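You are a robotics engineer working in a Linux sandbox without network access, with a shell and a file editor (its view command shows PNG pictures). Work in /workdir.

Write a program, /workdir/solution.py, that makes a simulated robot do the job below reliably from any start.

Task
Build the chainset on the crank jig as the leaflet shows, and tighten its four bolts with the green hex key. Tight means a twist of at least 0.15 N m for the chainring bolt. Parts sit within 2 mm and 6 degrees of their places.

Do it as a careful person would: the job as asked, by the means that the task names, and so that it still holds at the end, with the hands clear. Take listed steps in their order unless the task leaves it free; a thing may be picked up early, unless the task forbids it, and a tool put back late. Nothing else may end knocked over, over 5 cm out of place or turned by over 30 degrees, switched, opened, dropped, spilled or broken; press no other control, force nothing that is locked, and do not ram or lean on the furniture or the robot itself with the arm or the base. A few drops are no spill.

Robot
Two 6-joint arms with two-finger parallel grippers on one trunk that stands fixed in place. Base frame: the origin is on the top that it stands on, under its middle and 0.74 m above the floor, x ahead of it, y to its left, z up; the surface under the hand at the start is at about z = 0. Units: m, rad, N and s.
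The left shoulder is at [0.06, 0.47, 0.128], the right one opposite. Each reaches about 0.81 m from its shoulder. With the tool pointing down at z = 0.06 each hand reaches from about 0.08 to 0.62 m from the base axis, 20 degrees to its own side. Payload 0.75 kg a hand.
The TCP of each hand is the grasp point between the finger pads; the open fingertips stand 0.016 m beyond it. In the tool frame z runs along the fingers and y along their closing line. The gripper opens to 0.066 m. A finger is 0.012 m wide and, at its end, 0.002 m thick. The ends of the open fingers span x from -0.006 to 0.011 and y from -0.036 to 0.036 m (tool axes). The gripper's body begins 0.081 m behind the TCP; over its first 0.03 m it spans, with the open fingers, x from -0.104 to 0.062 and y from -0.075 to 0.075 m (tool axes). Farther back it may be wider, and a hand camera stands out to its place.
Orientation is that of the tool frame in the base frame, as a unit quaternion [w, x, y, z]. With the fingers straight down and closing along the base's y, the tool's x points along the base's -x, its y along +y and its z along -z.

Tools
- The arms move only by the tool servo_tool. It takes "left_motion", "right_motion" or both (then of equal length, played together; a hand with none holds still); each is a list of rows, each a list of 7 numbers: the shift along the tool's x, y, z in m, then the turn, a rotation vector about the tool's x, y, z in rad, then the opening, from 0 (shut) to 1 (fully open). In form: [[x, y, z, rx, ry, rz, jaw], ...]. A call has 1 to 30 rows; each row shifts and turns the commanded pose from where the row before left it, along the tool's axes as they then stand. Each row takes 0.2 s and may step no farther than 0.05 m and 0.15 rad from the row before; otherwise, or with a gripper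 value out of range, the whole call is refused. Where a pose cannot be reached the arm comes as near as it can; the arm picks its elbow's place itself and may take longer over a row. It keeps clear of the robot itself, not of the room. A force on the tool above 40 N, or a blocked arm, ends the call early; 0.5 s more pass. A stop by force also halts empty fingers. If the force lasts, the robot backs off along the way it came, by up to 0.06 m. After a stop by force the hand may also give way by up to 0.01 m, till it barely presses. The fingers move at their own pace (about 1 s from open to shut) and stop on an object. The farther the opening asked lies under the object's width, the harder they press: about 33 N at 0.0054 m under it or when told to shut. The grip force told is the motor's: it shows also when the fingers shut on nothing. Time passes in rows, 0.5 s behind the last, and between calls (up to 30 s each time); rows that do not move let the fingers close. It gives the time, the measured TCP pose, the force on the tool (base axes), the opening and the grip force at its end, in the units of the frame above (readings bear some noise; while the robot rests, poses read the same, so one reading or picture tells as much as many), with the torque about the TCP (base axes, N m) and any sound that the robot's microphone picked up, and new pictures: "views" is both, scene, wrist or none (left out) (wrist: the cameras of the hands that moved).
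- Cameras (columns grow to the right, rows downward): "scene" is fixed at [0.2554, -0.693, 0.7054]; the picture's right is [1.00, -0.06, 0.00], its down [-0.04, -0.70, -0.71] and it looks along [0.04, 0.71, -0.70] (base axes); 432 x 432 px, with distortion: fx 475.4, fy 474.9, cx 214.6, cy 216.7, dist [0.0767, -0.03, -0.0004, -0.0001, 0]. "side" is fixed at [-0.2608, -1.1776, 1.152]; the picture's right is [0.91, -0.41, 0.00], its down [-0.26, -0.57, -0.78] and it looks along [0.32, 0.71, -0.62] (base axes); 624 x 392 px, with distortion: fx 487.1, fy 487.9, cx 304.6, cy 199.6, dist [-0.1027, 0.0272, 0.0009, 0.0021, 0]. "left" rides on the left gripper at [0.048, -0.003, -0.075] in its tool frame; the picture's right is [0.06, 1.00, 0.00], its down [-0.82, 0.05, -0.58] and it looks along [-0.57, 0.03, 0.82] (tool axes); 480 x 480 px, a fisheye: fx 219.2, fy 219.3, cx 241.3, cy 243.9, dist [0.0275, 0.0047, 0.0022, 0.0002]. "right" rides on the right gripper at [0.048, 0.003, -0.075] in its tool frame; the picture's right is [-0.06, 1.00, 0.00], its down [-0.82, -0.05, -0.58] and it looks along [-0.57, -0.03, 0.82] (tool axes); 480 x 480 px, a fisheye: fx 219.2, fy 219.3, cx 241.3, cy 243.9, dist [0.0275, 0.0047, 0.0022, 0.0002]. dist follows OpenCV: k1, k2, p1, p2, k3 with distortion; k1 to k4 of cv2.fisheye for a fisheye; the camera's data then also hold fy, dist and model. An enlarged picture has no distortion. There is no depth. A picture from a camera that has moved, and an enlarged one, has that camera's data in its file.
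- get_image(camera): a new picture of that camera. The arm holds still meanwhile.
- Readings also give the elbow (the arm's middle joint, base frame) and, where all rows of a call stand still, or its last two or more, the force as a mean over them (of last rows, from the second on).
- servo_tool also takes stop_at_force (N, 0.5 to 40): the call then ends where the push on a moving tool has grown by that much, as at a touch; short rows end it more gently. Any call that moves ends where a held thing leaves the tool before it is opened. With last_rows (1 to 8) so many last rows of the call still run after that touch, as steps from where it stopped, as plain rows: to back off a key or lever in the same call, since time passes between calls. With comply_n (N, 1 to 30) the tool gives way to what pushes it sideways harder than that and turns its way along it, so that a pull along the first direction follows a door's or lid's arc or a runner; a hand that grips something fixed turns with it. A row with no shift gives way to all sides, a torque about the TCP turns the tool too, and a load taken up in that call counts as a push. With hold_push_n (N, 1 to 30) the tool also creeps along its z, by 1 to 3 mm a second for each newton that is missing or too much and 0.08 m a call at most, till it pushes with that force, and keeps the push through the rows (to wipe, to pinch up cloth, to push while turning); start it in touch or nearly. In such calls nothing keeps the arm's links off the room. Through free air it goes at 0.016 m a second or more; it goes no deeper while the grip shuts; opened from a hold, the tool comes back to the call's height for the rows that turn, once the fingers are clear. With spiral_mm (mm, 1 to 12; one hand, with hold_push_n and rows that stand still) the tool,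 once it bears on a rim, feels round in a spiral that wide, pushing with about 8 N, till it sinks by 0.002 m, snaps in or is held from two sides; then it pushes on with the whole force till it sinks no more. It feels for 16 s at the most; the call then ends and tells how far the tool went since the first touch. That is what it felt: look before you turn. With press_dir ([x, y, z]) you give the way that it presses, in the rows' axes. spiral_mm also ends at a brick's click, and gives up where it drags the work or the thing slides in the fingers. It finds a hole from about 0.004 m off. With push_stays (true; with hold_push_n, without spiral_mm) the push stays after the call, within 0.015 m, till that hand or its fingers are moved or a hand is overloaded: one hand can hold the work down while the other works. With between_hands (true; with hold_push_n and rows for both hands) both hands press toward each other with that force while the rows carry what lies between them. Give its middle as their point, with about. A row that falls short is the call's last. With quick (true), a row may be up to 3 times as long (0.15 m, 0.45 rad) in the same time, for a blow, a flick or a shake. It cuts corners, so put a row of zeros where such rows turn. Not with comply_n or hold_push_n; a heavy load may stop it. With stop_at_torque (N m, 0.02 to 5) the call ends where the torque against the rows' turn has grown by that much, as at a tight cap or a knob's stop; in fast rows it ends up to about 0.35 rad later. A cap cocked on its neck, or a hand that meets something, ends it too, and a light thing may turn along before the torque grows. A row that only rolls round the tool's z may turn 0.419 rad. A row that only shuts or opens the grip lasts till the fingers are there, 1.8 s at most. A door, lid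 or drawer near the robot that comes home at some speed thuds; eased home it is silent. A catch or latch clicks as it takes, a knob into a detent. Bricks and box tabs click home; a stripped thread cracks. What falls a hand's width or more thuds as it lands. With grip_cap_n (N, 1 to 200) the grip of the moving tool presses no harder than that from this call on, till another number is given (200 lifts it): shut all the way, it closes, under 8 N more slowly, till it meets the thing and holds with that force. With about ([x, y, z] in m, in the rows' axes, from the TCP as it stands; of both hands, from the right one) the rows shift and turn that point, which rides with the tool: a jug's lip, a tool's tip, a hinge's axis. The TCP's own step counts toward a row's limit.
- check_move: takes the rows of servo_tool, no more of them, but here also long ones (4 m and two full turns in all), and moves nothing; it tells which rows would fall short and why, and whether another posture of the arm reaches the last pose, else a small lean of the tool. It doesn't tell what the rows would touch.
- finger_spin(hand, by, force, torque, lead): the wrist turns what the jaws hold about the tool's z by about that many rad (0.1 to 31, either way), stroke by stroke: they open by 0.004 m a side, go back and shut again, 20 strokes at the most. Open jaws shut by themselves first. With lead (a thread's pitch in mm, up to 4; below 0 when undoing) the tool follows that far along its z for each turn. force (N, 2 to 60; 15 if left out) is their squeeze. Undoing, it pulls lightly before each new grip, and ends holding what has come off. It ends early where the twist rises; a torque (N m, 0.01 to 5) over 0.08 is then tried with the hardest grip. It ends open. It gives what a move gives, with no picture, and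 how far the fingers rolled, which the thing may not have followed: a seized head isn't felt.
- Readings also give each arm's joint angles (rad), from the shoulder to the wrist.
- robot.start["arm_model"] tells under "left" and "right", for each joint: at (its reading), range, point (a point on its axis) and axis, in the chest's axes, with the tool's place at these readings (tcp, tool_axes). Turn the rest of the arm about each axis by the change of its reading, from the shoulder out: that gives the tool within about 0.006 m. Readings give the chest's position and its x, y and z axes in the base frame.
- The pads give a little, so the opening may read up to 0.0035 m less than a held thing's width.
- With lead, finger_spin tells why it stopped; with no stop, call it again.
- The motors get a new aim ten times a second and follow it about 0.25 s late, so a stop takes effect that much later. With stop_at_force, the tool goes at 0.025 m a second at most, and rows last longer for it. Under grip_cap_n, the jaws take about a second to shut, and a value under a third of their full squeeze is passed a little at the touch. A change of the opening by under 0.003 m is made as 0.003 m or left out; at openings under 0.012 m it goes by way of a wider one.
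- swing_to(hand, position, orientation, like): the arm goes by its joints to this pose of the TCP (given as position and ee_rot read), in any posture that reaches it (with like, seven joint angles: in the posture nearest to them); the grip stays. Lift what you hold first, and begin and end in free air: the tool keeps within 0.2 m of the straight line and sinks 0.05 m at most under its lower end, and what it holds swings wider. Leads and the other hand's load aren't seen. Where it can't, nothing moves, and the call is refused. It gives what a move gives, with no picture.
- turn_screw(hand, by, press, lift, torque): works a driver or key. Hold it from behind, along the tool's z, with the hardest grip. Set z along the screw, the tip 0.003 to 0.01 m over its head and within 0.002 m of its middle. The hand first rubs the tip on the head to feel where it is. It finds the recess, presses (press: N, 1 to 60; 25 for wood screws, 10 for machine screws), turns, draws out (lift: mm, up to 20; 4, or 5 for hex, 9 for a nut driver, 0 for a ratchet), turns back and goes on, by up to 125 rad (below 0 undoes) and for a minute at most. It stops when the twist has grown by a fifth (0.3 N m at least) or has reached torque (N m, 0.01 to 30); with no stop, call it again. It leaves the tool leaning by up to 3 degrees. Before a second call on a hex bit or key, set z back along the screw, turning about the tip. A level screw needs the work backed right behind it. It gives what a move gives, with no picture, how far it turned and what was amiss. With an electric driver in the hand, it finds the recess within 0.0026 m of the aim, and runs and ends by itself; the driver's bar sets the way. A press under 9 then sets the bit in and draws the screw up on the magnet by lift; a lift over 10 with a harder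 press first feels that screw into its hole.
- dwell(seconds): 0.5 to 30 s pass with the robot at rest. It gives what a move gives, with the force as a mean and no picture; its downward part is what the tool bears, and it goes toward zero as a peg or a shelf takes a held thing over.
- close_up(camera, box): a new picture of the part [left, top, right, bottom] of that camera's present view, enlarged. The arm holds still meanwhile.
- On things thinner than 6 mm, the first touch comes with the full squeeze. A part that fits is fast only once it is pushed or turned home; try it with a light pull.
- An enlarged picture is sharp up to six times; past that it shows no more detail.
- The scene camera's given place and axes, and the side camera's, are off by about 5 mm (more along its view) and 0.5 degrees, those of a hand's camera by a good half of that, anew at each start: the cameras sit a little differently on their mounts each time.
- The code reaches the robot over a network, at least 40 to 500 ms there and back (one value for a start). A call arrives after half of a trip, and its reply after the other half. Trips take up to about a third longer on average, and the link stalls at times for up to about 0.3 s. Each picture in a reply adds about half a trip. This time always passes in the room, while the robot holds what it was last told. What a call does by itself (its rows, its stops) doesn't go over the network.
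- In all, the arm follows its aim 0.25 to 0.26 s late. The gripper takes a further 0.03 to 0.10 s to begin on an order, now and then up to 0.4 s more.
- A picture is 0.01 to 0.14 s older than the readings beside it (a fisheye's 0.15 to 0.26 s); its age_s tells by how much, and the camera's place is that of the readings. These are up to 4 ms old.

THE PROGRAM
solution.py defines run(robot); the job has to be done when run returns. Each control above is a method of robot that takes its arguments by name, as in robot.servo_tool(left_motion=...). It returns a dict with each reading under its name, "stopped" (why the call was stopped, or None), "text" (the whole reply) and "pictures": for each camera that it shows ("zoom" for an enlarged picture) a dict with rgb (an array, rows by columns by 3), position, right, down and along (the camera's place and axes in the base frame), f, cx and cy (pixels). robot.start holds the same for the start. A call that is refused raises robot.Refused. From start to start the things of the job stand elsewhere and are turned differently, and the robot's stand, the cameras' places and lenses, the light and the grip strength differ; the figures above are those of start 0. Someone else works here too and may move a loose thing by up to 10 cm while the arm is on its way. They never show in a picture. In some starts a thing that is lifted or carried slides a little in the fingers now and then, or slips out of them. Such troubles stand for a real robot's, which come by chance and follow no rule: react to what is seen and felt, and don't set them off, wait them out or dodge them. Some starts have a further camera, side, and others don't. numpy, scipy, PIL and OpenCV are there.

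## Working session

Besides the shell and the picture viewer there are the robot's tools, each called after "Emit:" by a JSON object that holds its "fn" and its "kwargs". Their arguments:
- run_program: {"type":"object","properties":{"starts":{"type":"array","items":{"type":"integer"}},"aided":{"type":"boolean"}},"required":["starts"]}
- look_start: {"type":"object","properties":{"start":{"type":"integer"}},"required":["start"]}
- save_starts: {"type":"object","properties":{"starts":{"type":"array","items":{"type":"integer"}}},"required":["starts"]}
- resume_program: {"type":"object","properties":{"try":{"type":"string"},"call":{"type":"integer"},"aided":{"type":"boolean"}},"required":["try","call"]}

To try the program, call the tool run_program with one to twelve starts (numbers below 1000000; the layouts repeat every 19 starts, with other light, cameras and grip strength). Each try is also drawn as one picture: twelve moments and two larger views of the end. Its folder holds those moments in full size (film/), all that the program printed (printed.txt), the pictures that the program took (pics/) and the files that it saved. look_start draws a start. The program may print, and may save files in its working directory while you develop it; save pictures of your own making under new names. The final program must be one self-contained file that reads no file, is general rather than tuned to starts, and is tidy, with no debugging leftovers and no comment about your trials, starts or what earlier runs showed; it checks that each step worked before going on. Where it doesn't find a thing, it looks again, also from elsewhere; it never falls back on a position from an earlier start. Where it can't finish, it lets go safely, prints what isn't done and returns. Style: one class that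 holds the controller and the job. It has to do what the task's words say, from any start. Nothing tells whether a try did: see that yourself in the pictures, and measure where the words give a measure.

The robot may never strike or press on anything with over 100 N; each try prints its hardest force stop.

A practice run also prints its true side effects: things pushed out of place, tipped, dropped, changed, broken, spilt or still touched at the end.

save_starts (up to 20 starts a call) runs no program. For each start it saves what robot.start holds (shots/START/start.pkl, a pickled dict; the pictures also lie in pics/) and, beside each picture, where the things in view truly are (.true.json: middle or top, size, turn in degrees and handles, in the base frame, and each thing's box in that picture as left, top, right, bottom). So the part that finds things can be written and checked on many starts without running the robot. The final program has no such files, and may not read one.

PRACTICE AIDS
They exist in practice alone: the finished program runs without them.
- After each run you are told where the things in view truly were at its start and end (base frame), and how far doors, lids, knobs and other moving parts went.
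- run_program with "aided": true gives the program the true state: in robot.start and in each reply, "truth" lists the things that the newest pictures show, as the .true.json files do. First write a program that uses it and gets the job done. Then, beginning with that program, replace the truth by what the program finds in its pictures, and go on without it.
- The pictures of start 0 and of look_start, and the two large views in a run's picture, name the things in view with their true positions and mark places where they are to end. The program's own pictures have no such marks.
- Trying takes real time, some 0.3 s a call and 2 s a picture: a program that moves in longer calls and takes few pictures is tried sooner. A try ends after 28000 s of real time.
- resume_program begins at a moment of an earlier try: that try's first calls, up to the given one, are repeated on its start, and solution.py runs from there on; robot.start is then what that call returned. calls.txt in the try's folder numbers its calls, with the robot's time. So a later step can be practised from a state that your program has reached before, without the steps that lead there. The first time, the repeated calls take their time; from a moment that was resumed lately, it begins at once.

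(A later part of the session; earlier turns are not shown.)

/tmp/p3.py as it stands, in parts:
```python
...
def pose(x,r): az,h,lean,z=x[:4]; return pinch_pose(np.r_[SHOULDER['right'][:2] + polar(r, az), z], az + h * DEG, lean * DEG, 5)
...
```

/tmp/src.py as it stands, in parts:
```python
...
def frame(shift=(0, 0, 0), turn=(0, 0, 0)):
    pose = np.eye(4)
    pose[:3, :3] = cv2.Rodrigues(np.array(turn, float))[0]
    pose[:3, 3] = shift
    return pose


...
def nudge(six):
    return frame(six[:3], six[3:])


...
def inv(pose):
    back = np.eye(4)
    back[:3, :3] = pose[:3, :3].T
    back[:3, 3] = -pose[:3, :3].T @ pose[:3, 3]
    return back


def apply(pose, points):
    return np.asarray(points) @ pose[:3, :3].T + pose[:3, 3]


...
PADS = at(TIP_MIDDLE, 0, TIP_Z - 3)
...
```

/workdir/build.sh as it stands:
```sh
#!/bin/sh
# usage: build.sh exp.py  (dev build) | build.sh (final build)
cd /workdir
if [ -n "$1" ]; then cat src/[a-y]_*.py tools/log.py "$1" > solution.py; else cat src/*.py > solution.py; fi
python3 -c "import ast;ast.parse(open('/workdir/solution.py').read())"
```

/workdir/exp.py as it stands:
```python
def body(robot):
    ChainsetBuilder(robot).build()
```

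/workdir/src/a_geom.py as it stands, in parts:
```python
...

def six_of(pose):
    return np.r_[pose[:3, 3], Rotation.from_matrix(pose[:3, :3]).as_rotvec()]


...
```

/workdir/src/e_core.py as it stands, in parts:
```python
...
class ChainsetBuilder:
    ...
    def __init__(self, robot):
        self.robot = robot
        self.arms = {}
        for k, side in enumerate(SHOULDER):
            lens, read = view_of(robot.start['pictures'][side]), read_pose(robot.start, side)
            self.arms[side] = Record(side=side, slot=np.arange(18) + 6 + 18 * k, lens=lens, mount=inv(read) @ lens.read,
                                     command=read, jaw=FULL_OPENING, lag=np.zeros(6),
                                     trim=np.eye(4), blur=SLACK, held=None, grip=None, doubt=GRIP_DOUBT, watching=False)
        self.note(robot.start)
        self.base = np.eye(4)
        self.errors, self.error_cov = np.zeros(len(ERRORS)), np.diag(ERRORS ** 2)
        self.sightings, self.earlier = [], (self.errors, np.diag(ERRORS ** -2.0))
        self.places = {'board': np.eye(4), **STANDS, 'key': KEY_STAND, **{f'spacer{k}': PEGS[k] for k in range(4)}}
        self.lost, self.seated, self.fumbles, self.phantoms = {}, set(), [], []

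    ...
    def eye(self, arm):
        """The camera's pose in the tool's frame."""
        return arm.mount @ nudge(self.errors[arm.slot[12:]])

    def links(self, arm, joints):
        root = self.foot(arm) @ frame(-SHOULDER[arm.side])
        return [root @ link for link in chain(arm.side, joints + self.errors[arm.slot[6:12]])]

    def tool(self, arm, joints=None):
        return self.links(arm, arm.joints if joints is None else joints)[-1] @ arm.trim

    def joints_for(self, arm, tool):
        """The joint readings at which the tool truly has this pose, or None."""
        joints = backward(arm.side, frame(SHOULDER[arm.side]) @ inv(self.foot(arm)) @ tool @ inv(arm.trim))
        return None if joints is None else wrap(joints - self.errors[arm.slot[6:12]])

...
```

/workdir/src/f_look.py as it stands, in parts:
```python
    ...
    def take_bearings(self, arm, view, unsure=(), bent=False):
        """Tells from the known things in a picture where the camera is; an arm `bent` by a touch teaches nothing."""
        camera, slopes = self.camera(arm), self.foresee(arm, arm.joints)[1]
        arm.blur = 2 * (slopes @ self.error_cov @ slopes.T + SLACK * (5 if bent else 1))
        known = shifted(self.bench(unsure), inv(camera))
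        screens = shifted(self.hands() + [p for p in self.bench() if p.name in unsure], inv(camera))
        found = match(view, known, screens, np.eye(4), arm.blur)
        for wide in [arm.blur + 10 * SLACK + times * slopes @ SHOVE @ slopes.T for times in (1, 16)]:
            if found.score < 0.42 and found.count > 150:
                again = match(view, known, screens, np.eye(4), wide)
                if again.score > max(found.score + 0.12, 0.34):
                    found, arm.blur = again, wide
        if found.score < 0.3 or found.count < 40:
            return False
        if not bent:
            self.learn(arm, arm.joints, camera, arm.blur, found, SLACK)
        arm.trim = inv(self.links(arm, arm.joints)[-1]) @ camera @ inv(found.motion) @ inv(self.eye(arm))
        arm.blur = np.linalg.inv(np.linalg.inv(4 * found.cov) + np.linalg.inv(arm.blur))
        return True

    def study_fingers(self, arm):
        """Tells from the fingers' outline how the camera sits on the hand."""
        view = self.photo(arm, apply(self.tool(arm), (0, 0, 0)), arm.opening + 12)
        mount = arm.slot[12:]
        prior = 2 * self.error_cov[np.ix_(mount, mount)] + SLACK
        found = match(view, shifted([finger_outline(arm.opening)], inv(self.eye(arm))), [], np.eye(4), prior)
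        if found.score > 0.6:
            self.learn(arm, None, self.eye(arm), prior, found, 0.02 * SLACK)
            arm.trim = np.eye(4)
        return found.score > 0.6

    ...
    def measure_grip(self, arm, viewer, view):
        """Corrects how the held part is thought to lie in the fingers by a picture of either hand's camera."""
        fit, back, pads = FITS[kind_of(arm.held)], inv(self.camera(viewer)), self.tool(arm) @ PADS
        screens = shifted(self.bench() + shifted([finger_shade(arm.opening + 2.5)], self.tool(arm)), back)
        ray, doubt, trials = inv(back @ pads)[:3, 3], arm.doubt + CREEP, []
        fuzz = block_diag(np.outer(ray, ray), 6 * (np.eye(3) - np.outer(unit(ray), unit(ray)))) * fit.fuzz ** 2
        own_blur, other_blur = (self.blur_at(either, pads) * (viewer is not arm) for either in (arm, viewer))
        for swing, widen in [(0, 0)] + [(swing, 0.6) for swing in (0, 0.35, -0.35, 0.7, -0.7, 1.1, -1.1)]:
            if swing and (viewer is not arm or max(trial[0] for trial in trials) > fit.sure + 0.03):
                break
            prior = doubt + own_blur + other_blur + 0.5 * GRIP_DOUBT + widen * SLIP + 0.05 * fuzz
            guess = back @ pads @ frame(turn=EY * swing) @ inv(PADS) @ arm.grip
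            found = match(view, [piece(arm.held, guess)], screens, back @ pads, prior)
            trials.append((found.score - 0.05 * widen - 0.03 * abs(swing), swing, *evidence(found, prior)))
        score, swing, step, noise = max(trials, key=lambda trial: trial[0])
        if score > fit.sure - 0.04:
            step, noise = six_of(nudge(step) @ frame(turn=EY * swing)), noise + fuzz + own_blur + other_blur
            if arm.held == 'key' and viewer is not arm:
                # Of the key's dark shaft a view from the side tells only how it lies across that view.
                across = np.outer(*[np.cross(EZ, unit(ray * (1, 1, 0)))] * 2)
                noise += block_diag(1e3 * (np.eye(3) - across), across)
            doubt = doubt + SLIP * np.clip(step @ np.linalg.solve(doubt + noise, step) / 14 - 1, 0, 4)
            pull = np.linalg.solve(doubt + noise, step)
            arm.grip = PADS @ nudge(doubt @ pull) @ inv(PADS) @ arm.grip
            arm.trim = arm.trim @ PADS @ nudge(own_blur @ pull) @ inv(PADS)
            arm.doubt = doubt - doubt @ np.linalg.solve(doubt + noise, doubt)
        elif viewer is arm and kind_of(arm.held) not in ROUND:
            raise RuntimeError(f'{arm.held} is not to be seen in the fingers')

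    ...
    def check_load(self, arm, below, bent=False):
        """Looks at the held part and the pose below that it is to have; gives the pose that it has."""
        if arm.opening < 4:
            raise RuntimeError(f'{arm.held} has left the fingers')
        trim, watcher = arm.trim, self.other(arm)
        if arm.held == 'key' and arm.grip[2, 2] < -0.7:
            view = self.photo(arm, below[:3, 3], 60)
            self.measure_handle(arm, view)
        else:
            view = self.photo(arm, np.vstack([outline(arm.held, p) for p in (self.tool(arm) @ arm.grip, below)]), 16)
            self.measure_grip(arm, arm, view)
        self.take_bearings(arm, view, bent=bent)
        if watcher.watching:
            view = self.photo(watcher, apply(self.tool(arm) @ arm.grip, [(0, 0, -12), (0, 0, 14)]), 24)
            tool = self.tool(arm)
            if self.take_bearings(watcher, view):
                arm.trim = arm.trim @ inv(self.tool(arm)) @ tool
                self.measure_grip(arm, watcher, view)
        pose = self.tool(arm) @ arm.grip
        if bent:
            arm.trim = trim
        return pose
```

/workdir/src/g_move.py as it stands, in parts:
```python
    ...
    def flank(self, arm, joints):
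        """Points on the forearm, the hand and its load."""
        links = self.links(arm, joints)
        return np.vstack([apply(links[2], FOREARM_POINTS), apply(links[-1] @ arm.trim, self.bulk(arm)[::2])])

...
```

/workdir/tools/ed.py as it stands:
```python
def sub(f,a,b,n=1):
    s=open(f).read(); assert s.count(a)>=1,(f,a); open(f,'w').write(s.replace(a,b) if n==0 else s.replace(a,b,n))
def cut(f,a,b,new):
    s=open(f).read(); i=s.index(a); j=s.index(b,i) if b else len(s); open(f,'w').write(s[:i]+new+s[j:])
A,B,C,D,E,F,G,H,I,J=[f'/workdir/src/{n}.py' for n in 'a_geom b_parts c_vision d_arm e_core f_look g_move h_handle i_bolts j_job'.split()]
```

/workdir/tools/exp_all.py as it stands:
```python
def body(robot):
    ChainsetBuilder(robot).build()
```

```bash
cd /workdir; export OMP_NUM_THREADS=1; cat > /tmp/e3.py <<'EOF'
exec(open('/workdir/tools/ed.py').read())
sub(A,"def six_of(pose):",'''def trimmed(pose, six):
    """A pose shifted, and turned where it stands, in the axes of the frame that it is given in."""
    return frame(pose[:3, 3] + six[:3], six[3:]) @ (pose * (1, 1, 1, 0) + np.diag([0, 0, 0, 1]))


def six_of(pose):''')
sub(E,"trim=np.eye(4), blur","trim=np.zeros(6), blur")
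sub(E,"""        return self.links(arm, arm.joints if joints is None else joints)[-1] @ arm.trim
""",'''        return trimmed(self.links(arm, arm.joints if joints is None else joints)[-1], arm.trim)

    def trim_to(self, arm, tool):
        """Notes that the tool truly has this pose, beyond what the known errors explain."""
        foreseen = self.links(arm, arm.joints)[-1]
        arm.trim = np.r_[(tool - foreseen)[:3, 3], six_of(tool @ inv(foreseen))[3:]]
''')
sub(E,"@ tool @ inv(arm.trim))","@ trimmed(tool, -arm.trim))")
sub(F,"arm.trim = inv(self.links(arm, arm.joints)[-1]) @ camera @ inv(found.motion) @ inv(self.eye(arm))","self.trim_to(arm, camera @ inv(found.motion) @ inv(self.eye(arm)))")
sub(F,"arm.trim = np.eye(4)","arm.trim = np.zeros(6)")
sub(F,"arm.trim = arm.trim @ PADS @ nudge(own_blur @ pull) @ inv(PADS)","self.trim_to(arm, pads @ nudge(own_blur @ pull) @ inv(PADS))")
sub(F,"arm.trim = arm.trim @ inv(self.tool(arm)) @ tool","self.trim_to(arm, tool)")
sub(G,"apply(links[-1] @ arm.trim, self.bulk","apply(links[-1], self.bulk")
EOF
python3 /tmp/e3.py; (python3 tools/dry.py 10 14 > /tmp/d1.txt 2>&1 &  python3 tools/dry.py 1 17 > /tmp/d2.txt 2>&1; wait); cat /tmp/d1.txt /tmp/d2.txt
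```

```text
The chainset is built and its four bolts are tight.
== 10 calls 476 clock 1239 cpu 62 laydowns 2
    [332 886s] WARN right {'fing': -25.43} steer<steer<slide<pinch<pinch<take<fetch_key
    [333 887s] WARN right {'fing': -31.01} steer<steer<slide<pinch<pinch<take<fetch_key
    [472 1222s] WARN right {'fing': -31.19} steer<steer<slide<let_go<fit_on<advance<put_key_back
    warns 3
The chainset is built and its four bolts are tight.
== 14 calls 469 clock 1224 cpu 64 laydowns 2
    [327 879s] WARN right {'fing': -25.43} steer<steer<slide<pinch<pinch<take<fetch_key
    [328 880s] WARN right {'fing': -28.69} steer<steer<slide<pinch<pinch<take<fetch_key
    [466 1211s] WARN right {'fing': -29.33} steer<steer<slide<let_go<fit_on<advance<put_key_back
    warns 3
The chainset is built and its four bolts are tight.
== 1 calls 460 clock 1191 cpu 58 laydowns 1
    [195 506s] WARN right {'fing': -4.38} steer<steer<settle<pinch<pinch<take<advance
    [196 507s] WARN right {'fing': -7.42} steer<steer<sink<pinch<pinch<take<advance
    [317 854s] WARN right {'fing': -25.43} steer<steer<slide<pinch<pinch<take<fetch_key
    [318 856s] WARN right {'fing': -28.68} steer<steer<slide<pinch<pinch<take<fetch_key
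    [457 1175s] WARN right {'fing': -29.33} steer<steer<slide<let_go<fit_on<advance<put_key_back
    warns 5
The chainset is built and its four bolts are tight.
== 17 calls 462 clock 1192 cpu 55 laydowns 1
    [320 845s] WARN right {'fing': -25.43} steer<steer<slide<pinch<pinch<take<fetch_key
    [321 846s] WARN right {'fing': -28.68} steer<steer<slide<pinch<pinch<take<fetch_key
    [459 1179s] WARN right {'fing': -29.32} steer<steer<slide<let_go<fit_on<advance<put_key_back
    warns 3
```

```bash
cd /workdir; grep -n "" /tmp/dry1.txt | sed -n '/\[19[0-7] /p' | cut -c1-200 | head -30; sed -n '/def finger_points/,/^def own_gap/p' src/d_arm.py | head -120
```

```text
391:[190 490s] =start_bolt True
392:[190 490s] CHECKPOINT 14 starting bolt2
393:[190 490s] >start_bolt bolt2
394:[190 490s]  plan bolt2 ((<-61.9 -101.9 69.0 y0 t0.0> 0) ..36) 4 -> pick(right bolt2 cost 1.36 w13 gap2.5 tool<330.7 -146.6 27.8 y-128 t150.0>) (cpu 0.4)
395:[190 490s]  >take bolt2 pick(right bolt2 cost 1.36 w13 gap2.5 tool<330.7 -146.6 27.8 y-128 t150.0>)
396:[191 497s]   travel left <-391.0 47.5 220.0 y-93 t180.0> -> None (cpu 0.2)
397:[192 501s]   travel right <330.7 -146.6 69.8 y-128 t150.0> -> None (cpu 0.1)
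398:[192 501s]   identify right None bolt2 [ 323.27 -156.13   18.5 ] 7.50 -> (<316.5 -164.8 18.5 y52 t90.0> 1.00) (cpu 0.0)
399:[193 503s]   identify right None bolt2 [ 323.27 -156.13   18.5 ] 1.75 -> (<316.5 -164.8 18.5 y52 t90.0> 1.00) (cpu 0.0)
400:[195 506s]    WARN right {'fing': -4.38} steer<steer<settle<pinch<pinch<take<advance
401:[195 506s]   settle right True 1 [-0.64  2.74  5.  ]
402:[196 507s]    WARN right {'fing': -7.42} steer<steer<sink<pinch<pinch<take<advance
403:[196 507s]   sink right 1 [ 0.03 -0.26  0.04] F 0.00
404:[197 509s]   jaw right 0 -> 12 F 0.00
def finger_points(opening):
    points = [(x, y, TIP_Z - back) for back in (0, 2, 5, 9, 14, 20, 27, 35, 44, 54, 65, 78)
              for x, y in itertools.product(*(np.linspace(*span, n) for span, n in zip(finger_section(back), (5, 3))))]
    return np.vstack(both_fingers(points + list(itertools.product([31], (5, 17, 29), (-44, -60))), opening))


def finger_outline(opening):
    """The fingers' edges that their own camera sees against the bench."""
    ((far, near), (inner, outer)), ((far_up, near_up), (inner_up, outer_up)) = finger_section(0), finger_section(34)
    edges = [((far + 0.5, inner, TIP_Z), (near - 0.5, inner, TIP_Z)), ((far, inner, TIP_Z), (far_up, inner_up, TIP_Z - 34)),
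             ((near, outer, TIP_Z), (near_up, outer_up, TIP_Z - 34))]
    return Record(name='fingers', shape=wires(np.vstack(both_fingers(edges, opening)), 0.7), pose=np.eye(4))


def finger_shade(opening, pad=0.8):
    """What the hand hides from a camera."""
    wedge = [(x, y, TIP_Z - back) for back in (-pad, 72)
             for x, y in itertools.product(*(np.add(span, (-pad, pad)) for span in finger_section(back)))]
    wedge += list(itertools.product((-27, 22), (7, 34), [-80]))
    knuckle = [(x, y, z) for x, z in ((19, -36), (30, -45), (32, -54), (29, -62), (19, -64)) for y in (4, 30)]
    hulls = both_fingers(wedge, opening) + both_fingers(knuckle, opening)
    hulls += [list(itertools.product(*box)) for box in HAND_BOXES[:3]]
    return Record(name='hand', shape=shape([], hulls), pose=np.eye(4))


def pinch_pose(point, heading, lean, depth):
    """The tool's pose with the middle of its pads at a point and the lowest corner of its tips `depth` below."""
    back = max(0.3, (depth - TIP_HALF * abs(np.sin(lean))) / np.cos(lean))
    aside = np.sign(lean) * max(0.0, TIP_HALF - (depth - back * np.cos(lean)) / max(abs(np.sin(lean)), 1e-6))
    return hand_pose(point, heading, lean) @ at(aside - TIP_MIDDLE, 0, back - TIP_Z)


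def way_out(tool):
    """The way that open fingers leave what lies between them."""
    return EZ if abs(tool[2, 1]) < 0.7 else -tool[:3, 2]


def pinches(kind, pose, from_top=False):
    """The ways to take a part at this pose: the tool's pose, the width between the fingers, and a cost.

    The key is taken by an end of its handle or, `from_top`, in line with its shaft.
    """
    if kind == 'key' and from_top:
        return [(pose @ at(z=KEY_LENGTH - 3, yaw=yaw * DEG) @ frame(turn=EX * np.pi), 16, 0) for yaw in (90, -90)]
    if kind == 'key':
        return [(pose @ at(yaw=end) @ at(0, 26, KEY_LENGTH - KEY_HANDLE / 2, slant * DEG) @ frame(turn=EX * np.pi / 2)
                 @ at(yaw=np.pi * (slant > 0)) @ at(-TIP_MIDDLE, 0, 4.5 - TIP_Z), KEY_HANDLE, abs(slant) / 100)
                for end, slant in itertools.product((0, np.pi), range(-90, 91, 10)) if abs(slant) >= 20]
    found = []
    for point, closing, width, depths, extra in holds(kind, pose):
        for flip, (lean, cost), depth in itertools.product((1, -1), LEANS[kind].items(), depths):
            tool = pinch_pose(point, bearing(closing) + flip * np.pi / 2, lean * DEG, depth)
            unseen = kind in LARGE and (inv(tool) @ pose)[0, 3] < -15
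            found.append((tool, width, extra + cost + 0.4 * (depths[0] - depth) + 2 * unseen))
    return found


# ---------------------------------------------------------------- room on the bench

MAP_CORNER, MAP_SIZE = np.array([-700, -600]), np.array([1400, 1100])
LEAFLET_FOOT, LEAFLET_HALF = 172, 330


def terrain(pieces):
    """Heights of all that stands on the bench, a cell to the millimetre, widened by each of several margins."""
    x, y = (np.arange(size) + corner for size, corner in zip(MAP_SIZE, MAP_CORNER))
    heights = np.outer(np.clip(2.2 * (y - LEAFLET_FOOT), 0, 280), np.abs(x) < LEAFLET_HALF).astype(np.float32)
    patches = []
    for p in pieces:
        for solid in p.shape.solids:
            rings = [[apply(p.pose, np.c_[o, np.full(len(o), z)]) for o in solid.outlines]
                     for z in (solid.low[2], solid.high[2])]
            corners = np.vstack(rings[0] + rings[1])
            flat = abs(p.pose[2, 2]) > 0.9
            outlines = rings[1] if flat else [cv2.convexHull(corners[:, :2].astype(np.float32))[:, 0]]
            patches.append((corners[:, 2].max(), [o[:, :2] for o in outlines]))
    drawn = np.zeros_like(heights)
    for top, outlines in sorted(patches, key=lambda patch: patch[0]):
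        cv2.fillPoly(drawn, [np.rint((o - MAP_CORNER) * 16).astype(np.int32) for o in outlines], float(top), shift=4)
    heights = np.maximum(heights, drawn)
    return {margin: (cv2.erode if margin < 0 else cv2.dilate)(
        heights, cv2.getStructuringElement(cv2.MORPH_ELLIPSE, (2 * abs(margin) + 1,) * 2)) for margin in (-3, 0, 2, 4, 10)}


def height_at(heights, points):
    cells = np.clip(np.rint(np.asarray(points)[..., :2] - MAP_CORNER).astype(int), 0, MAP_SIZE - 1)
    return heights[cells[..., 1], cells[..., 0]]


def draped(heights, grid):
    return np.dstack([grid[..., :2], height_at(heights, grid)])


def headroom(heights, points):
    return (points[:, 2] - height_at(heights, points)).min()


def crowding(ground, tool, fingers):
    """A cost for how near the hand comes to other things; infinite where it would do more than brush them."""
    body, points = headroom(ground[10], apply(tool, HAND_POINTS)), apply(tool, fingers)
    if body < 5 or min(headroom(ground[-3], points), headroom(ground[0], points[fingers[:, 2] == TIP_Z])) < -0.5:
        return np.inf
    return max(0, 15 - body) / 10 + sum(cost for margin, cost in ((0, 6), (2, 1.5), (4, 0.5))
                                        if headroom(ground[margin], points) < -0.5)
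```

```bash
cd /workdir
cp tools/exp_all.py exp.py; ./build.sh exp.py; rm -rf /tmp/src_032; cp -r src /tmp/src_032
```

```text
(no output)
```

Emit:
{"fn": "run_program", "kwargs": {"starts": [10,14,43,49,50,51,55,58,59,60,63,66], "aided": true}}

```text
start 10: the program ran to its end; ended at 1581 s after 924 calls; force stops 0; side effects: none; picture: runs/032_start10/film.png
truly, at the start (base frame, m): crank arm middle [0.401, 0.035, 0.037], turned -93.0 degrees; chain guard middle [0.386, 0.298, 0.028], turned -93.0 degrees; big chainring middle [0.364, -0.192, 0.026], turned -93.0 degrees; small chainring middle [0.218, 0.267, 0.026], turned -93.0 degrees; chainring spacer middle [0.228, -0.154, 0.023], turned -93.0 degrees; chainring spacer middle [0.226, -0.19, 0.023], turned -93.0 degrees; chainring spacer middle [0.224, -0.226, 0.023], turned -93.0 degrees; chainring spacer middle [0.222, -0.262, 0.023], turned -93.0 degrees; chainring bolt middle [0.114, -0.337, 0.007], turned 72.0 degrees; chainring bolt middle [0.043, -0.32, 0.006], turned -129.0 degrees; chainring bolt middle [0.297, -0.085, 0.018], turned 102.0 degrees; chainring bolt middle [0.298, -0.048, 0.018], turned 131.0 degrees; hex key middle [0.272, -0.307, 0.064], turned -3.0 degrees; crank jig middle [0.224, 0.001, 0.032], turned -93.0 degrees; chainset board middle [0.301, 0.037, 0.024], turned -93.0 degrees; chainset leaflet middle [0.58, -0.017, 0.133], turned -94.0 degrees
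truly, at the end (base frame, m): crank arm middle [0.225, 0.005, 0.055], turned -93.0 degrees; chain guard middle [0.229, 0.076, 0.057], turned -93.0 degrees; big chainring middle [0.229, 0.076, 0.062], turned -93.0 degrees; small chainring middle [0.228, 0.077, 0.07], turned -93.0 degrees; chainring spacer middle [0.256, 0.102, 0.066], turned 176.0 degrees; chainring spacer middle [0.203, 0.105, 0.066], turned 165.0 degrees; chainring spacer middle [0.254, 0.048, 0.066], turned 179.0 degrees; chainring spacer middle [0.201, 0.051, 0.066], turned -172.0 degrees; chainring bolt middle [0.257, 0.102, 0.071], turned -12.0 degrees; chainring bolt middle [0.2, 0.051, 0.071], turned -140.0 degrees; chainring bolt middle [0.254, 0.048, 0.071], turned -54.0 degrees; chainring bolt middle [0.203, 0.105, 0.071], turned 128.0 degrees; hex key middle [0.273, -0.307, 0.064], turned -2.0 degrees; scrap tray middle [0.352, -0.677, 0.013], turned -93.0 degrees; chainset board middle [0.301, 0.037, 0.024], turned -93.0 degrees; rusty bearing middle [0.331, -0.781, 0.024], turned 87.0 degrees
The chainset is built and its four bolts are tight.
real 3326 cpu 173 mishaps 0

start 14: the program ran to its end; ended at 1660 s after 905 calls; force stops 0; side effects: none; picture: runs/032_start14/film.png
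truly, at the start (base frame, m): crank arm middle [0.456, 0.016, 0.037], turned -89.0 degrees; chain guard middle [0.422, 0.277, 0.028], turned -89.0 degrees; big chainring middle [0.435, -0.213, 0.026], turned -89.0 degrees; small chainring middle [0.257, 0.234, 0.026], turned -89.0 degrees; chainring spacer middle [0.298, -0.185, 0.023], turned -89.0 degrees; chainring spacer middle [0.298, -0.221, 0.023], turned -89.0 degrees; chainring spacer middle [0.299, -0.257, 0.023], turned -89.0 degrees; chainring spacer middle [0.299, -0.293, 0.023], turned -89.0 degrees; chainring bolt middle [0.327, 0.126, 0.018], turned -157.0 degrees; chainring bolt middle [0.156, -0.384, 0.006], turned 70.0 degrees; chainring bolt middle [0.354, 0.003, 0.018], turned -148.0 degrees; chainring bolt middle [0.336, -0.199, 0.018], turned 105.0 degrees; chainset board middle [0.356, 0.011, 0.024], turned -89.0 degrees; crank jig middle [0.282, -0.03, 0.032], turned -89.0 degrees; hex key middle [0.352, -0.334, 0.064], turned 1.0 degrees; chainset leaflet middle [0.642, 0.006, 0.133], turned -89.0 degrees
truly, at the end (base frame, m): crank arm middle [0.281, -0.027, 0.055], turned -89.0 degrees; chain guard middle [0.279, 0.045, 0.057], turned -89.0 degrees; big chainring middle [0.279, 0.045, 0.062], turned -89.0 degrees; small chainring middle [0.28, 0.044, 0.07], turned -89.0 degrees; chainring spacer middle [0.306, 0.072, 0.066], turned 45.0 degrees; chainring spacer middle [0.253, 0.071, 0.066], turned 48.0 degrees; chainring spacer middle [0.307, 0.018, 0.066], turned 27.0 degrees; chainring spacer middle [0.253, 0.017, 0.066], turned 3.0 degrees; chainring bolt middle [0.306, 0.072, 0.071], turned -12.0 degrees; chainring bolt middle [0.253, 0.017, 0.071], turned -32.0 degrees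; chainring bolt middle [0.307, 0.018, 0.071], turned -61.0 degrees; chainring bolt middle [0.252, 0.071, 0.071], turned -63.0 degrees; hex key middle [0.349, -0.335, 0.064], turned 1.0 degrees; scrap tray middle [0.458, -0.698, 0.013], turned -89.0 degrees; crank jig middle [0.281, -0.031, 0.032], turned -89.0 degrees; chainset board middle [0.355, 0.01, 0.024], turned -89.0 degrees
The chainset is built and its four bolts are tight.
real 3283 cpu 185 mishaps 0

start 43: the program ran to its end; ended at 1808 s after 993 calls; force stops 0; side effects: none; picture: runs/032_start43/film.png
truly, at the start (base frame, m): crank arm middle [0.418, 0.04, 0.037], turned -95.0 degrees; chain guard middle [0.41, 0.303, 0.028], turned -95.0 degrees; big chainring middle [0.374, -0.186, 0.026], turned -95.0 degrees; small chainring middle [0.241, 0.277, 0.026], turned -95.0 degrees; chainring spacer middle [0.24, -0.145, 0.023], turned -95.0 degrees; chainring spacer middle [0.237, -0.181, 0.023], turned -95.0 degrees; chainring spacer middle [0.234, -0.217, 0.023], turned -95.0 degrees; chainring spacer middle [0.231, -0.252, 0.023], turned -95.0 degrees; chainring bolt middle [0.252, 0.153, 0.018], turned 175.0 degrees; chainring bolt middle [0.279, -0.199, 0.018], turned 22.0 degrees; chainring bolt middle [0.152, -0.266, 0.018], turned 56.0 degrees; chainring bolt middle [0.261, -0.255, 0.018], turned -36.0 degrees; hex key middle [0.279, -0.299, 0.064], turned -5.0 degrees; chainset board middle [0.318, 0.044, 0.024], turned -95.0 degrees; crank jig middle [0.24, 0.011, 0.032], turned -95.0 degrees; chainset leaflet middle [0.599, 0.016, 0.133], turned -95.0 degrees
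truly, at the end (base frame, m): crank arm middle [0.24, 0.014, 0.055], turned -95.0 degrees; chain guard middle [0.246, 0.085, 0.057], turned -95.0 degrees; big chainring middle [0.246, 0.085, 0.062], turned -95.0 degrees; small chainring middle [0.246, 0.085, 0.07], turned -95.0 degrees; chainring spacer middle [0.275, 0.11, 0.066], turned 73.0 degrees; chainring spacer middle [0.222, 0.114, 0.066], turned 156.0 degrees; chainring spacer middle [0.271, 0.056, 0.066], turned 29.0 degrees; chainring spacer middle [0.217, 0.061, 0.066], turned -173.0 degrees; chainring bolt middle [0.275, 0.11, 0.071], turned -14.0 degrees; chainring bolt middle [0.217, 0.061, 0.071], turned -69.0 degrees; chainring bolt middle [0.221, 0.114, 0.071], turned 15.0 degrees; chainring bolt middle [0.27, 0.056, 0.071], turned -61.0 degrees; hex key middle [0.279, -0.299, 0.064], turned -6.0 degrees; scrap tray middle [0.348, -0.671, 0.013], turned -95.0 degrees; chainset board middle [0.318, 0.044, 0.024], turned -95.0 degrees; rusty bearing middle [0.324, -0.774, 0.024], turned 85.0 degrees
The chainset is built and its four bolts are tight.
real 3792 cpu 191 mishaps 0

start 49: the program ran to its end; ended at 1964 s after 992 calls; force stops 0; side effects: none; picture: runs/032_start49/film.png
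truly, at the start (base frame, m): crank arm middle [0.442, 0.006, 0.037], turned -94.0 degrees; chain guard middle [0.429, 0.269, 0.028], turned -94.0 degrees; big chainring middle [0.403, -0.221, 0.026], turned -94.0 degrees; small chainring middle [0.26, 0.239, 0.026], turned -94.0 degrees; chainring spacer middle [0.268, -0.182, 0.023], turned -94.0 degrees; chainring spacer middle [0.266, -0.218, 0.023], turned -94.0 degrees; chainring spacer middle [0.263, -0.254, 0.023], turned -94.0 degrees; chainring spacer middle [0.261, -0.29, 0.023], turned -94.0 degrees; chainring bolt middle [0.194, -0.077, 0.018], turned 168.0 degrees; chainring bolt middle [0.387, 0.055, 0.018], turned 78.0 degrees; chainring bolt middle [0.174, -0.201, 0.018], turned 123.0 degrees; chainring bolt middle [0.403, -0.324, 0.018], turned 131.0 degrees; crank jig middle [0.265, -0.027, 0.032], turned -94.0 degrees; chainset board middle [0.342, 0.009, 0.024], turned -94.0 degrees; hex key middle [0.31, -0.335, 0.064], turned -4.0 degrees; chainset leaflet middle [0.619, 0.006, 0.133], turned -92.0 degrees
truly, at the end (base frame, m): crank arm middle [0.264, -0.023, 0.055], turned -94.0 degrees; chain guard middle [0.269, 0.047, 0.057], turned -94.0 degrees; big chainring middle [0.269, 0.048, 0.062], turned -94.0 degrees; small chainring middle [0.269, 0.048, 0.07], turned -94.0 degrees; chainring spacer middle [0.298, 0.073, 0.066], turned 170.0 degrees; chainring spacer middle [0.244, 0.076, 0.066], turned -180.0 degrees; chainring spacer middle [0.294, 0.019, 0.066], turned 21.0 degrees; chainring spacer middle [0.241, 0.023, 0.066], turned -161.0 degrees; chainring bolt middle [0.241, 0.023, 0.071], turned -149.0 degrees; chainring bolt middle [0.298, 0.073, 0.071], turned 2.0 degrees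; chainring bolt middle [0.244, 0.077, 0.071], turned -49.0 degrees; chainring bolt middle [0.294, 0.019, 0.071], turned -72.0 degrees; hex key middle [0.31, -0.336, 0.064], turned -4.0 degrees; scrap tray middle [0.387, -0.706, 0.013], turned -94.0 degrees; crank jig middle [0.264, -0.027, 0.032], turned -94.0 degrees; chainset board middle [0.341, 0.008, 0.024], turned -94.0 degrees
The chainset is built and its four bolts are tight.
real 3904 cpu 190 mishaps 0

start 50: the program ran to its end; ended at 1894 s after 961 calls; force stops 0; side effects: none; picture: runs/032_start50/film.png
truly, at the start (base frame, m): crank arm middle [0.45, -0.001, 0.037], turned -95.0 degrees; chain guard middle [0.442, 0.262, 0.028], turned -95.0 degrees; big chainring middle [0.405, -0.227, 0.026], turned -95.0 degrees; small chainring middle [0.273, 0.236, 0.026], turned -95.0 degrees; chainring spacer middle [0.271, -0.185, 0.023], turned -95.0 degrees; chainring spacer middle [0.268, -0.221, 0.023], turned -95.0 degrees; chainring spacer middle [0.265, -0.257, 0.023], turned -95.0 degrees; chainring spacer middle [0.262, -0.293, 0.023], turned -95.0 degrees; chainring bolt middle [0.23, -0.313, 0.018], turned -4.0 degrees; chainring bolt middle [0.367, 0.041, 0.018], turned 75.0 degrees; chainring bolt middle [0.229, -0.221, 0.018], turned 129.0 degrees; chainring bolt middle [0.176, -0.309, 0.018], turned 22.0 degrees; crank jig middle [0.271, -0.03, 0.032], turned -95.0 degrees; chainset board middle [0.35, 0.004, 0.024], turned -95.0 degrees; hex key middle [0.31, -0.339, 0.064], turned -5.0 degrees; chainset leaflet middle [0.631, 0.005, 0.133], turned -93.0 degrees
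truly, at the end (base frame, m): crank arm middle [0.272, -0.026, 0.055], turned -95.0 degrees; chain guard middle [0.278, 0.045, 0.057], turned -95.0 degrees; big chainring middle [0.278, 0.045, 0.062], turned -95.0 degrees; small chainring middle [0.278, 0.045, 0.07], turned -95.0 degrees; chainring spacer middle [0.307, 0.07, 0.066], turned 49.0 degrees; chainring spacer middle [0.254, 0.074, 0.066], turned 29.0 degrees; chainring spacer middle [0.302, 0.016, 0.066], turned -175.0 degrees; chainring spacer middle [0.249, 0.021, 0.066], turned 6.0 degrees; chainring bolt middle [0.253, 0.074, 0.071], turned -148.0 degrees; chainring bolt middle [0.307, 0.07, 0.071], turned 6.0 degrees; chainring bolt middle [0.249, 0.021, 0.071], turned -53.0 degrees; chainring bolt middle [0.302, 0.016, 0.071], turned -75.0 degrees; hex key middle [0.31, -0.34, 0.064], turned -5.0 degrees; scrap tray middle [0.379, -0.711, 0.013], turned -95.0 degrees; crank jig middle [0.271, -0.03, 0.032], turned -95.0 degrees
The chainset is built and its four bolts are tight.
real 3742 cpu 184 mishaps 1

start 51: the program ran to its end; ended at 2056 s after 1007 calls; force stops 0; side effects: none; picture: runs/032_start51/film.png
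truly, at the start (base frame, m): crank arm middle [0.427, 0.008, 0.037], turned -93.0 degrees; chain guard middle [0.41, 0.27, 0.028], turned -93.0 degrees; big chainring middle [0.391, -0.22, 0.026], turned -93.0 degrees; small chainring middle [0.242, 0.238, 0.026], turned -93.0 degrees; chainring spacer middle [0.255, -0.183, 0.023], turned -93.0 degrees; chainring spacer middle [0.254, -0.219, 0.023], turned -93.0 degrees; chainring spacer middle [0.252, -0.255, 0.023], turned -93.0 degrees; chainring spacer middle [0.25, -0.291, 0.023], turned -93.0 degrees; chainring bolt middle [0.157, -0.27, 0.018], turned -13.0 degrees; chainring bolt middle [0.327, 0.078, 0.018], turned 18.0 degrees; chainring bolt middle [0.178, -0.008, 0.018], turned -17.0 degrees; chainring bolt middle [0.29, -0.228, 0.018], turned -19.0 degrees; crank jig middle [0.25, -0.027, 0.032], turned -93.0 degrees; chainset board middle [0.327, 0.009, 0.024], turned -93.0 degrees; hex key middle [0.3, -0.335, 0.064], turned -3.0 degrees; chainset leaflet middle [0.611, -0.051, 0.133], turned -93.0 degrees
truly, at the end (base frame, m): crank arm middle [0.25, -0.023, 0.055], turned -93.0 degrees; chain guard middle [0.253, 0.049, 0.057], turned -93.0 degrees; big chainring middle [0.253, 0.048, 0.062], turned -93.0 degrees; small chainring middle [0.254, 0.048, 0.07], turned -93.0 degrees; chainring spacer middle [0.281, 0.074, 0.066], turned -177.0 degrees; chainring spacer middle [0.228, 0.076, 0.066], turned 178.0 degrees; chainring spacer middle [0.279, 0.02, 0.066], turned -146.0 degrees; chainring spacer middle [0.226, 0.023, 0.066], turned -149.0 degrees; chainring bolt middle [0.279, 0.02, 0.071], turned -122.0 degrees; chainring bolt middle [0.282, 0.074, 0.071], turned 2.0 degrees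; chainring bolt middle [0.225, 0.023, 0.071], turned 101.0 degrees; chainring bolt middle [0.228, 0.076, 0.071], turned -95.0 degrees; hex key middle [0.3, -0.335, 0.064], turned -3.0 degrees; scrap tray middle [0.382, -0.705, 0.013], turned -93.0 degrees; crank jig middle [0.25, -0.027, 0.032], turned -93.0 degrees; chainset board middle [0.327, 0.009, 0.024], turned -93.0 degrees
The chainset is built and its four bolts are tight.
real 3909 cpu 212 mishaps 1

start 55: the program ran to its end; ended at 1607 s after 908 calls; force stops 0; side effects: none; picture: runs/032_start55/film.png
truly, at the start (base frame, m): crank arm middle [0.461, 0.0, 0.037], turned -96.0 degrees; chain guard middle [0.46, 0.263, 0.028], turned -96.0 degrees; big chainring middle [0.411, -0.225, 0.026], turned -96.0 degrees; small chainring middle [0.291, 0.241, 0.026], turned -96.0 degrees; chainring spacer middle [0.278, -0.18, 0.023], turned -96.0 degrees; chainring spacer middle [0.274, -0.216, 0.023], turned -96.0 degrees; chainring spacer middle [0.27, -0.251, 0.023], turned -96.0 degrees; chainring spacer middle [0.266, -0.287, 0.023], turned -96.0 degrees; chainring bolt middle [0.255, -0.345, 0.018], turned 134.0 degrees; chainring bolt middle [0.14, -0.047, 0.006], turned 81.0 degrees; chainring bolt middle [0.161, -0.356, 0.007], turned -128.0 degrees; chainring bolt middle [0.298, -0.26, 0.018], turned -160.0 degrees; crank jig middle [0.282, -0.024, 0.032], turned -96.0 degrees; chainset board middle [0.361, 0.007, 0.024], turned -96.0 degrees; hex key middle [0.313, -0.335, 0.064], turned -6.0 degrees; chainset leaflet middle [0.643, -0.018, 0.133], turned -95.0 degrees
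truly, at the end (base frame, m): crank arm middle [0.284, -0.02, 0.055], turned -96.0 degrees; chain guard middle [0.292, 0.05, 0.057], turned -96.0 degrees; big chainring middle [0.292, 0.05, 0.062], turned -96.0 degrees; small chainring middle [0.292, 0.051, 0.07], turned -96.0 degrees; chainring spacer middle [0.321, 0.074, 0.066], turned 58.0 degrees; chainring spacer middle [0.268, 0.08, 0.066], turned 34.0 degrees; chainring spacer middle [0.315, 0.021, 0.066], turned 174.0 degrees; chainring spacer middle [0.262, 0.027, 0.066], turned 4.0 degrees; chainring bolt middle [0.315, 0.021, 0.071], turned -155.0 degrees; chainring bolt middle [0.321, 0.074, 0.071], turned 163.0 degrees; chainring bolt middle [0.262, 0.027, 0.071], turned 174.0 degrees; chainring bolt middle [0.268, 0.08, 0.071], turned -60.0 degrees; hex key middle [0.315, -0.335, 0.064], turned -7.0 degrees; scrap tray middle [0.372, -0.708, 0.013], turned -96.0 degrees; crank jig middle [0.283, -0.024, 0.032], turned -96.0 degrees; chainset board middle [0.362, 0.007, 0.024], turned -96.0 degrees
The chainset is built and its four bolts are tight.
real 3373 cpu 172 mishaps 0

start 58: the program ran to its end; ended at 1714 s after 950 calls; force stops 0; side effects: none; picture: runs/032_start58/film.png
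truly, at the start (base frame, m): crank arm middle [0.453, 0.006, 0.037], turned -87.0 degrees; chain guard middle [0.411, 0.265, 0.028], turned -87.0 degrees; big chainring middle [0.439, -0.224, 0.026], turned -87.0 degrees; small chainring middle [0.247, 0.217, 0.026], turned -87.0 degrees; chainring spacer middle [0.3, -0.201, 0.023], turned -87.0 degrees; chainring spacer middle [0.302, -0.237, 0.023], turned -87.0 degrees; chainring spacer middle [0.304, -0.273, 0.023], turned -87.0 degrees; chainring spacer middle [0.305, -0.309, 0.023], turned -87.0 degrees; chainring bolt middle [0.23, 0.125, 0.018], turned -72.0 degrees; chainring bolt middle [0.375, -0.018, 0.018], turned -64.0 degrees; chainring bolt middle [0.214, -0.334, 0.018], turned -1.0 degrees; chainring bolt middle [0.202, -0.133, 0.018], turned -47.0 degrees; crank jig middle [0.28, -0.046, 0.032], turned -87.0 degrees; hex key middle [0.359, -0.348, 0.064], turned 3.0 degrees; chainset board middle [0.353, -0.003, 0.024], turned -87.0 degrees; chainset leaflet middle [0.631, 0.006, 0.133], turned -88.0 degrees
truly, at the end (base frame, m): crank arm middle [0.28, -0.043, 0.055], turned -87.0 degrees; chain guard middle [0.276, 0.028, 0.057], turned -87.0 degrees; big chainring middle [0.276, 0.028, 0.062], turned -87.0 degrees; small chainring middle [0.277, 0.028, 0.07], turned -87.0 degrees; chainring spacer middle [0.301, 0.056, 0.066], turned 178.0 degrees; chainring spacer middle [0.248, 0.054, 0.066], turned -162.0 degrees; chainring spacer middle [0.304, 0.003, 0.066], turned -138.0 degrees; chainring spacer middle [0.251, 0.0, 0.066], turned -145.0 degrees; chainring bolt middle [0.302, 0.057, 0.071], turned 36.0 degrees; chainring bolt middle [0.248, 0.054, 0.071], turned 75.0 degrees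; chainring bolt middle [0.305, 0.003, 0.071], turned -91.0 degrees; chainring bolt middle [0.251, 0.0, 0.071], turned -154.0 degrees; hex key middle [0.358, -0.349, 0.064], turned 2.0 degrees; scrap tray middle [0.476, -0.708, 0.013], turned -87.0 degrees; crank jig middle [0.28, -0.047, 0.032], turned -87.0 degrees
The chainset is built and its four bolts are tight.
real 3601 cpu 178 mishaps 0

start 59: the program ran to its end; ended at 1636 s after 955 calls; force stops 0; side effects: none; picture: runs/032_start59/film.png
truly, at the start (base frame, m): crank arm middle [0.414, -0.035, 0.037], turned -96.0 degrees; chain guard middle [0.409, 0.228, 0.028], turned -96.0 degrees; big chainring middle [0.367, -0.261, 0.026], turned -96.0 degrees; small chainring middle [0.24, 0.204, 0.026], turned -96.0 degrees; chainring spacer middle [0.234, -0.217, 0.023], turned -96.0 degrees; chainring spacer middle [0.23, -0.253, 0.023], turned -96.0 degrees; chainring spacer middle [0.227, -0.289, 0.023], turned -96.0 degrees; chainring spacer middle [0.223, -0.325, 0.023], turned -96.0 degrees; chainring bolt middle [0.107, -0.266, 0.006], turned 172.0 degrees; chainring bolt middle [0.338, -0.146, 0.018], turned 64.0 degrees; chainring bolt middle [0.164, -0.349, 0.018], turned 155.0 degrees; chainring bolt middle [0.122, -0.158, 0.006], turned -151.0 degrees; hex key middle [0.271, -0.372, 0.064], turned -6.0 degrees; chainset board middle [0.314, -0.029, 0.024], turned -96.0 degrees; crank jig middle [0.236, -0.062, 0.032], turned -96.0 degrees; chainset leaflet middle [0.593, -0.056, 0.133], turned -96.0 degrees
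truly, at the end (base frame, m): crank arm middle [0.236, -0.058, 0.055], turned -95.0 degrees; chain guard middle [0.243, 0.013, 0.057], turned -95.0 degrees; big chainring middle [0.243, 0.013, 0.062], turned -95.0 degrees; small chainring middle [0.243, 0.013, 0.07], turned -95.0 degrees; chainring spacer middle [0.272, 0.037, 0.066], turned 31.0 degrees; chainring spacer middle [0.219, 0.042, 0.066], turned -162.0 degrees; chainring spacer middle [0.267, -0.016, 0.066], turned -13.0 degrees; chainring spacer middle [0.214, -0.011, 0.066], turned -134.0 degrees; chainring bolt middle [0.267, -0.016, 0.071], turned -125.0 degrees; chainring bolt middle [0.218, 0.042, 0.071], turned -33.0 degrees; chainring bolt middle [0.213, -0.011, 0.071], turned 161.0 degrees; chainring bolt middle [0.272, 0.037, 0.071], turned 149.0 degrees; hex key middle [0.272, -0.372, 0.064], turned -4.0 degrees; scrap tray middle [0.335, -0.745, 0.013], turned -96.0 degrees; crank jig middle [0.236, -0.062, 0.032], turned -96.0 degrees; chainset board middle [0.314, -0.029, 0.024], turned -96.0 degrees
The chainset is built and its four bolts are tight.
real 3423 cpu 169 mishaps 1

start 60: the program ran to its end; ended at 1644 s after 859 calls; force stops 0; side effects: none; picture: runs/032_start60/film.png
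truly, at the start (base frame, m): crank arm middle [0.377, 0.013, 0.037], turned -83.0 degrees; chain guard middle [0.316, 0.269, 0.028], turned -83.0 degrees; big chainring middle [0.379, -0.217, 0.026], turned -83.0 degrees; small chainring middle [0.156, 0.209, 0.026], turned -83.0 degrees; chainring spacer middle [0.24, -0.204, 0.023], turned -83.0 degrees; chainring spacer middle [0.244, -0.239, 0.023], turned -83.0 degrees; chainring spacer middle [0.248, -0.275, 0.023], turned -83.0 degrees; chainring spacer middle [0.252, -0.311, 0.023], turned -83.0 degrees; chainring bolt middle [0.392, -0.329, 0.018], turned 52.0 degrees; chainring bolt middle [0.14, -0.081, 0.018], turned 15.0 degrees; chainring bolt middle [0.211, -0.228, 0.018], turned 75.0 degrees; chainring bolt middle [0.206, -0.358, 0.018], turned 132.0 degrees; hex key middle [0.309, -0.346, 0.064], turned 7.0 degrees; chainset board middle [0.278, -0.003, 0.024], turned -83.0 degrees; chainset leaflet middle [0.56, -0.005, 0.133], turned -84.0 degrees; crank jig middle [0.208, -0.051, 0.032], turned -83.0 degrees
truly, at the end (base frame, m): crank arm middle [0.207, -0.047, 0.055], turned -84.0 degrees; chain guard middle [0.199, 0.023, 0.057], turned -83.0 degrees; big chainring middle [0.2, 0.024, 0.062], turned -84.0 degrees; small chainring middle [0.199, 0.024, 0.07], turned -83.0 degrees; chainring spacer middle [0.223, 0.053, 0.066], turned -158.0 degrees; chainring spacer middle [0.17, 0.047, 0.066], turned -164.0 degrees; chainring spacer middle [0.229, 0.0, 0.066], turned -113.0 degrees; chainring spacer middle [0.176, -0.006, 0.066], turned -119.0 degrees; chainring bolt middle [0.176, -0.006, 0.071], turned -79.0 degrees; chainring bolt middle [0.223, 0.053, 0.071], turned -66.0 degrees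; chainring bolt middle [0.17, 0.047, 0.071], turned -47.0 degrees; chainring bolt middle [0.229, 0.0, 0.071], turned -42.0 degrees; hex key middle [0.306, -0.347, 0.064], turned 7.0 degrees; scrap tray middle [0.452, -0.697, 0.013], turned -83.0 degrees; crank jig middle [0.208, -0.051, 0.032], turned -83.0 degrees; chainset leaflet middle [0.56, -0.005, 0.133], turned -84.0 degrees
The chainset is built and its four bolts are tight.
real 3294 cpu 165 mishaps 0

start 63: the program ran to its end; ended at 2011 s after 971 calls; force stops 0; side effects: none; picture: runs/032_start63/film.png
truly, at the start (base frame, m): crank arm middle [0.462, 0.057, 0.037], turned -84.0 degrees; chain guard middle [0.406, 0.314, 0.028], turned -84.0 degrees; big chainring middle [0.461, -0.173, 0.026], turned -84.0 degrees; small chainring middle [0.245, 0.257, 0.026], turned -84.0 degrees; chainring spacer middle [0.322, -0.157, 0.023], turned -84.0 degrees; chainring spacer middle [0.326, -0.193, 0.023], turned -84.0 degrees; chainring spacer middle [0.329, -0.229, 0.023], turned -84.0 degrees; chainring spacer middle [0.333, -0.265, 0.023], turned -84.0 degrees; chainring bolt middle [0.461, -0.069, 0.018], turned -173.0 degrees; chainring bolt middle [0.216, -0.051, 0.018], turned -135.0 degrees; chainring bolt middle [0.38, -0.342, 0.007], turned 169.0 degrees; chainring bolt middle [0.313, -0.296, 0.018], turned 80.0 degrees; hex key middle [0.389, -0.301, 0.064], turned 6.0 degrees; chainset board middle [0.363, 0.043, 0.024], turned -84.0 degrees; crank jig middle [0.293, -0.004, 0.032], turned -84.0 degrees; chainset leaflet middle [0.642, 0.072, 0.133], turned -84.0 degrees
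truly, at the end (base frame, m): crank arm middle [0.293, -0.001, 0.055], turned -84.0 degrees; chain guard middle [0.286, 0.07, 0.057], turned -84.0 degrees; big chainring middle [0.286, 0.07, 0.062], turned -84.0 degrees; small chainring middle [0.286, 0.07, 0.07], turned -84.0 degrees; chainring spacer middle [0.31, 0.1, 0.066], turned 161.0 degrees; chainring spacer middle [0.257, 0.094, 0.066], turned 171.0 degrees; chainring spacer middle [0.315, 0.046, 0.066], turned -165.0 degrees; chainring spacer middle [0.262, 0.041, 0.066], turned -173.0 degrees; chainring bolt middle [0.315, 0.046, 0.071], turned -172.0 degrees; chainring bolt middle [0.31, 0.1, 0.071], turned -7.0 degrees; chainring bolt middle [0.256, 0.094, 0.071], turned -145.0 degrees; chainring bolt middle [0.262, 0.041, 0.071], turned -44.0 degrees; hex key middle [0.388, -0.301, 0.064], turned 7.0 degrees; scrap tray middle [0.526, -0.654, 0.013], turned -84.0 degrees; chainset board middle [0.363, 0.043, 0.024], turned -84.0 degrees; chainset leaflet middle [0.642, 0.072, 0.133], turned -84.0 degrees
The chainset is built and its four bolts are tight.
real 3900 cpu 201 mishaps 1

start 66: the program ran to its end; ended at 1925 s after 1085 calls; force stops 0; side effects: none; picture: runs/032_start66/film.png
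truly, at the start (base frame, m): crank arm middle [0.457, 0.134, 0.037], turned -85.0 degrees; chain guard middle [0.403, 0.391, 0.028], turned -85.0 degrees; big chainring middle [0.454, -0.097, 0.026], turned -85.0 degrees; small chainring middle [0.242, 0.335, 0.026], turned -85.0 degrees; chainring spacer middle [0.315, -0.08, 0.023], turned -85.0 degrees; chainring spacer middle [0.318, -0.116, 0.023], turned -85.0 degrees; chainring spacer middle [0.322, -0.151, 0.023], turned -85.0 degrees; chainring spacer middle [0.325, -0.187, 0.023], turned -85.0 degrees; chainring bolt middle [0.398, 0.154, 0.018], turned -99.0 degrees; chainring bolt middle [0.181, 0.147, 0.007], turned -102.0 degrees; chainring bolt middle [0.208, 0.07, 0.018], turned -179.0 degrees; chainring bolt middle [0.204, -0.181, 0.006], turned -162.0 degrees; crank jig middle [0.287, 0.073, 0.032], turned -85.0 degrees; chainset board middle [0.358, 0.12, 0.024], turned -85.0 degrees; hex key middle [0.381, -0.224, 0.064], turned 5.0 degrees; chainset leaflet middle [0.637, 0.222, 0.133], turned -84.0 degrees
truly, at the end (base frame, m): crank arm middle [0.288, 0.077, 0.055], turned -85.0 degrees; chain guard middle [0.281, 0.148, 0.057], turned -85.0 degrees; big chainring middle [0.281, 0.148, 0.062], turned 5.0 degrees; small chainring middle [0.281, 0.148, 0.07], turned -85.0 degrees; chainring spacer middle [0.305, 0.177, 0.066], turned 48.0 degrees; chainring spacer middle [0.252, 0.172, 0.066], turned 70.0 degrees; chainring spacer middle [0.31, 0.124, 0.066], turned 82.0 degrees; chainring spacer middle [0.257, 0.119, 0.066], turned 149.0 degrees; chainring bolt middle [0.252, 0.172, 0.071], turned 125.0 degrees; chainring bolt middle [0.257, 0.119, 0.071], turned -178.0 degrees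; chainring bolt middle [0.306, 0.177, 0.071], turned -11.0 degrees; chainring bolt middle [0.31, 0.124, 0.071], turned 128.0 degrees; hex key middle [0.383, -0.224, 0.064], turned 5.0 degrees; chainset leaflet middle [0.637, 0.222, 0.133], turned -84.0 degrees; scrap tray middle [0.515, -0.578, 0.013], turned -85.0 degrees; chainset board middle [0.359, 0.12, 0.024], turned -85.0 degrees
The chainset is built and its four bolts are tight.
real 3879 cpu 213 mishaps 0
```

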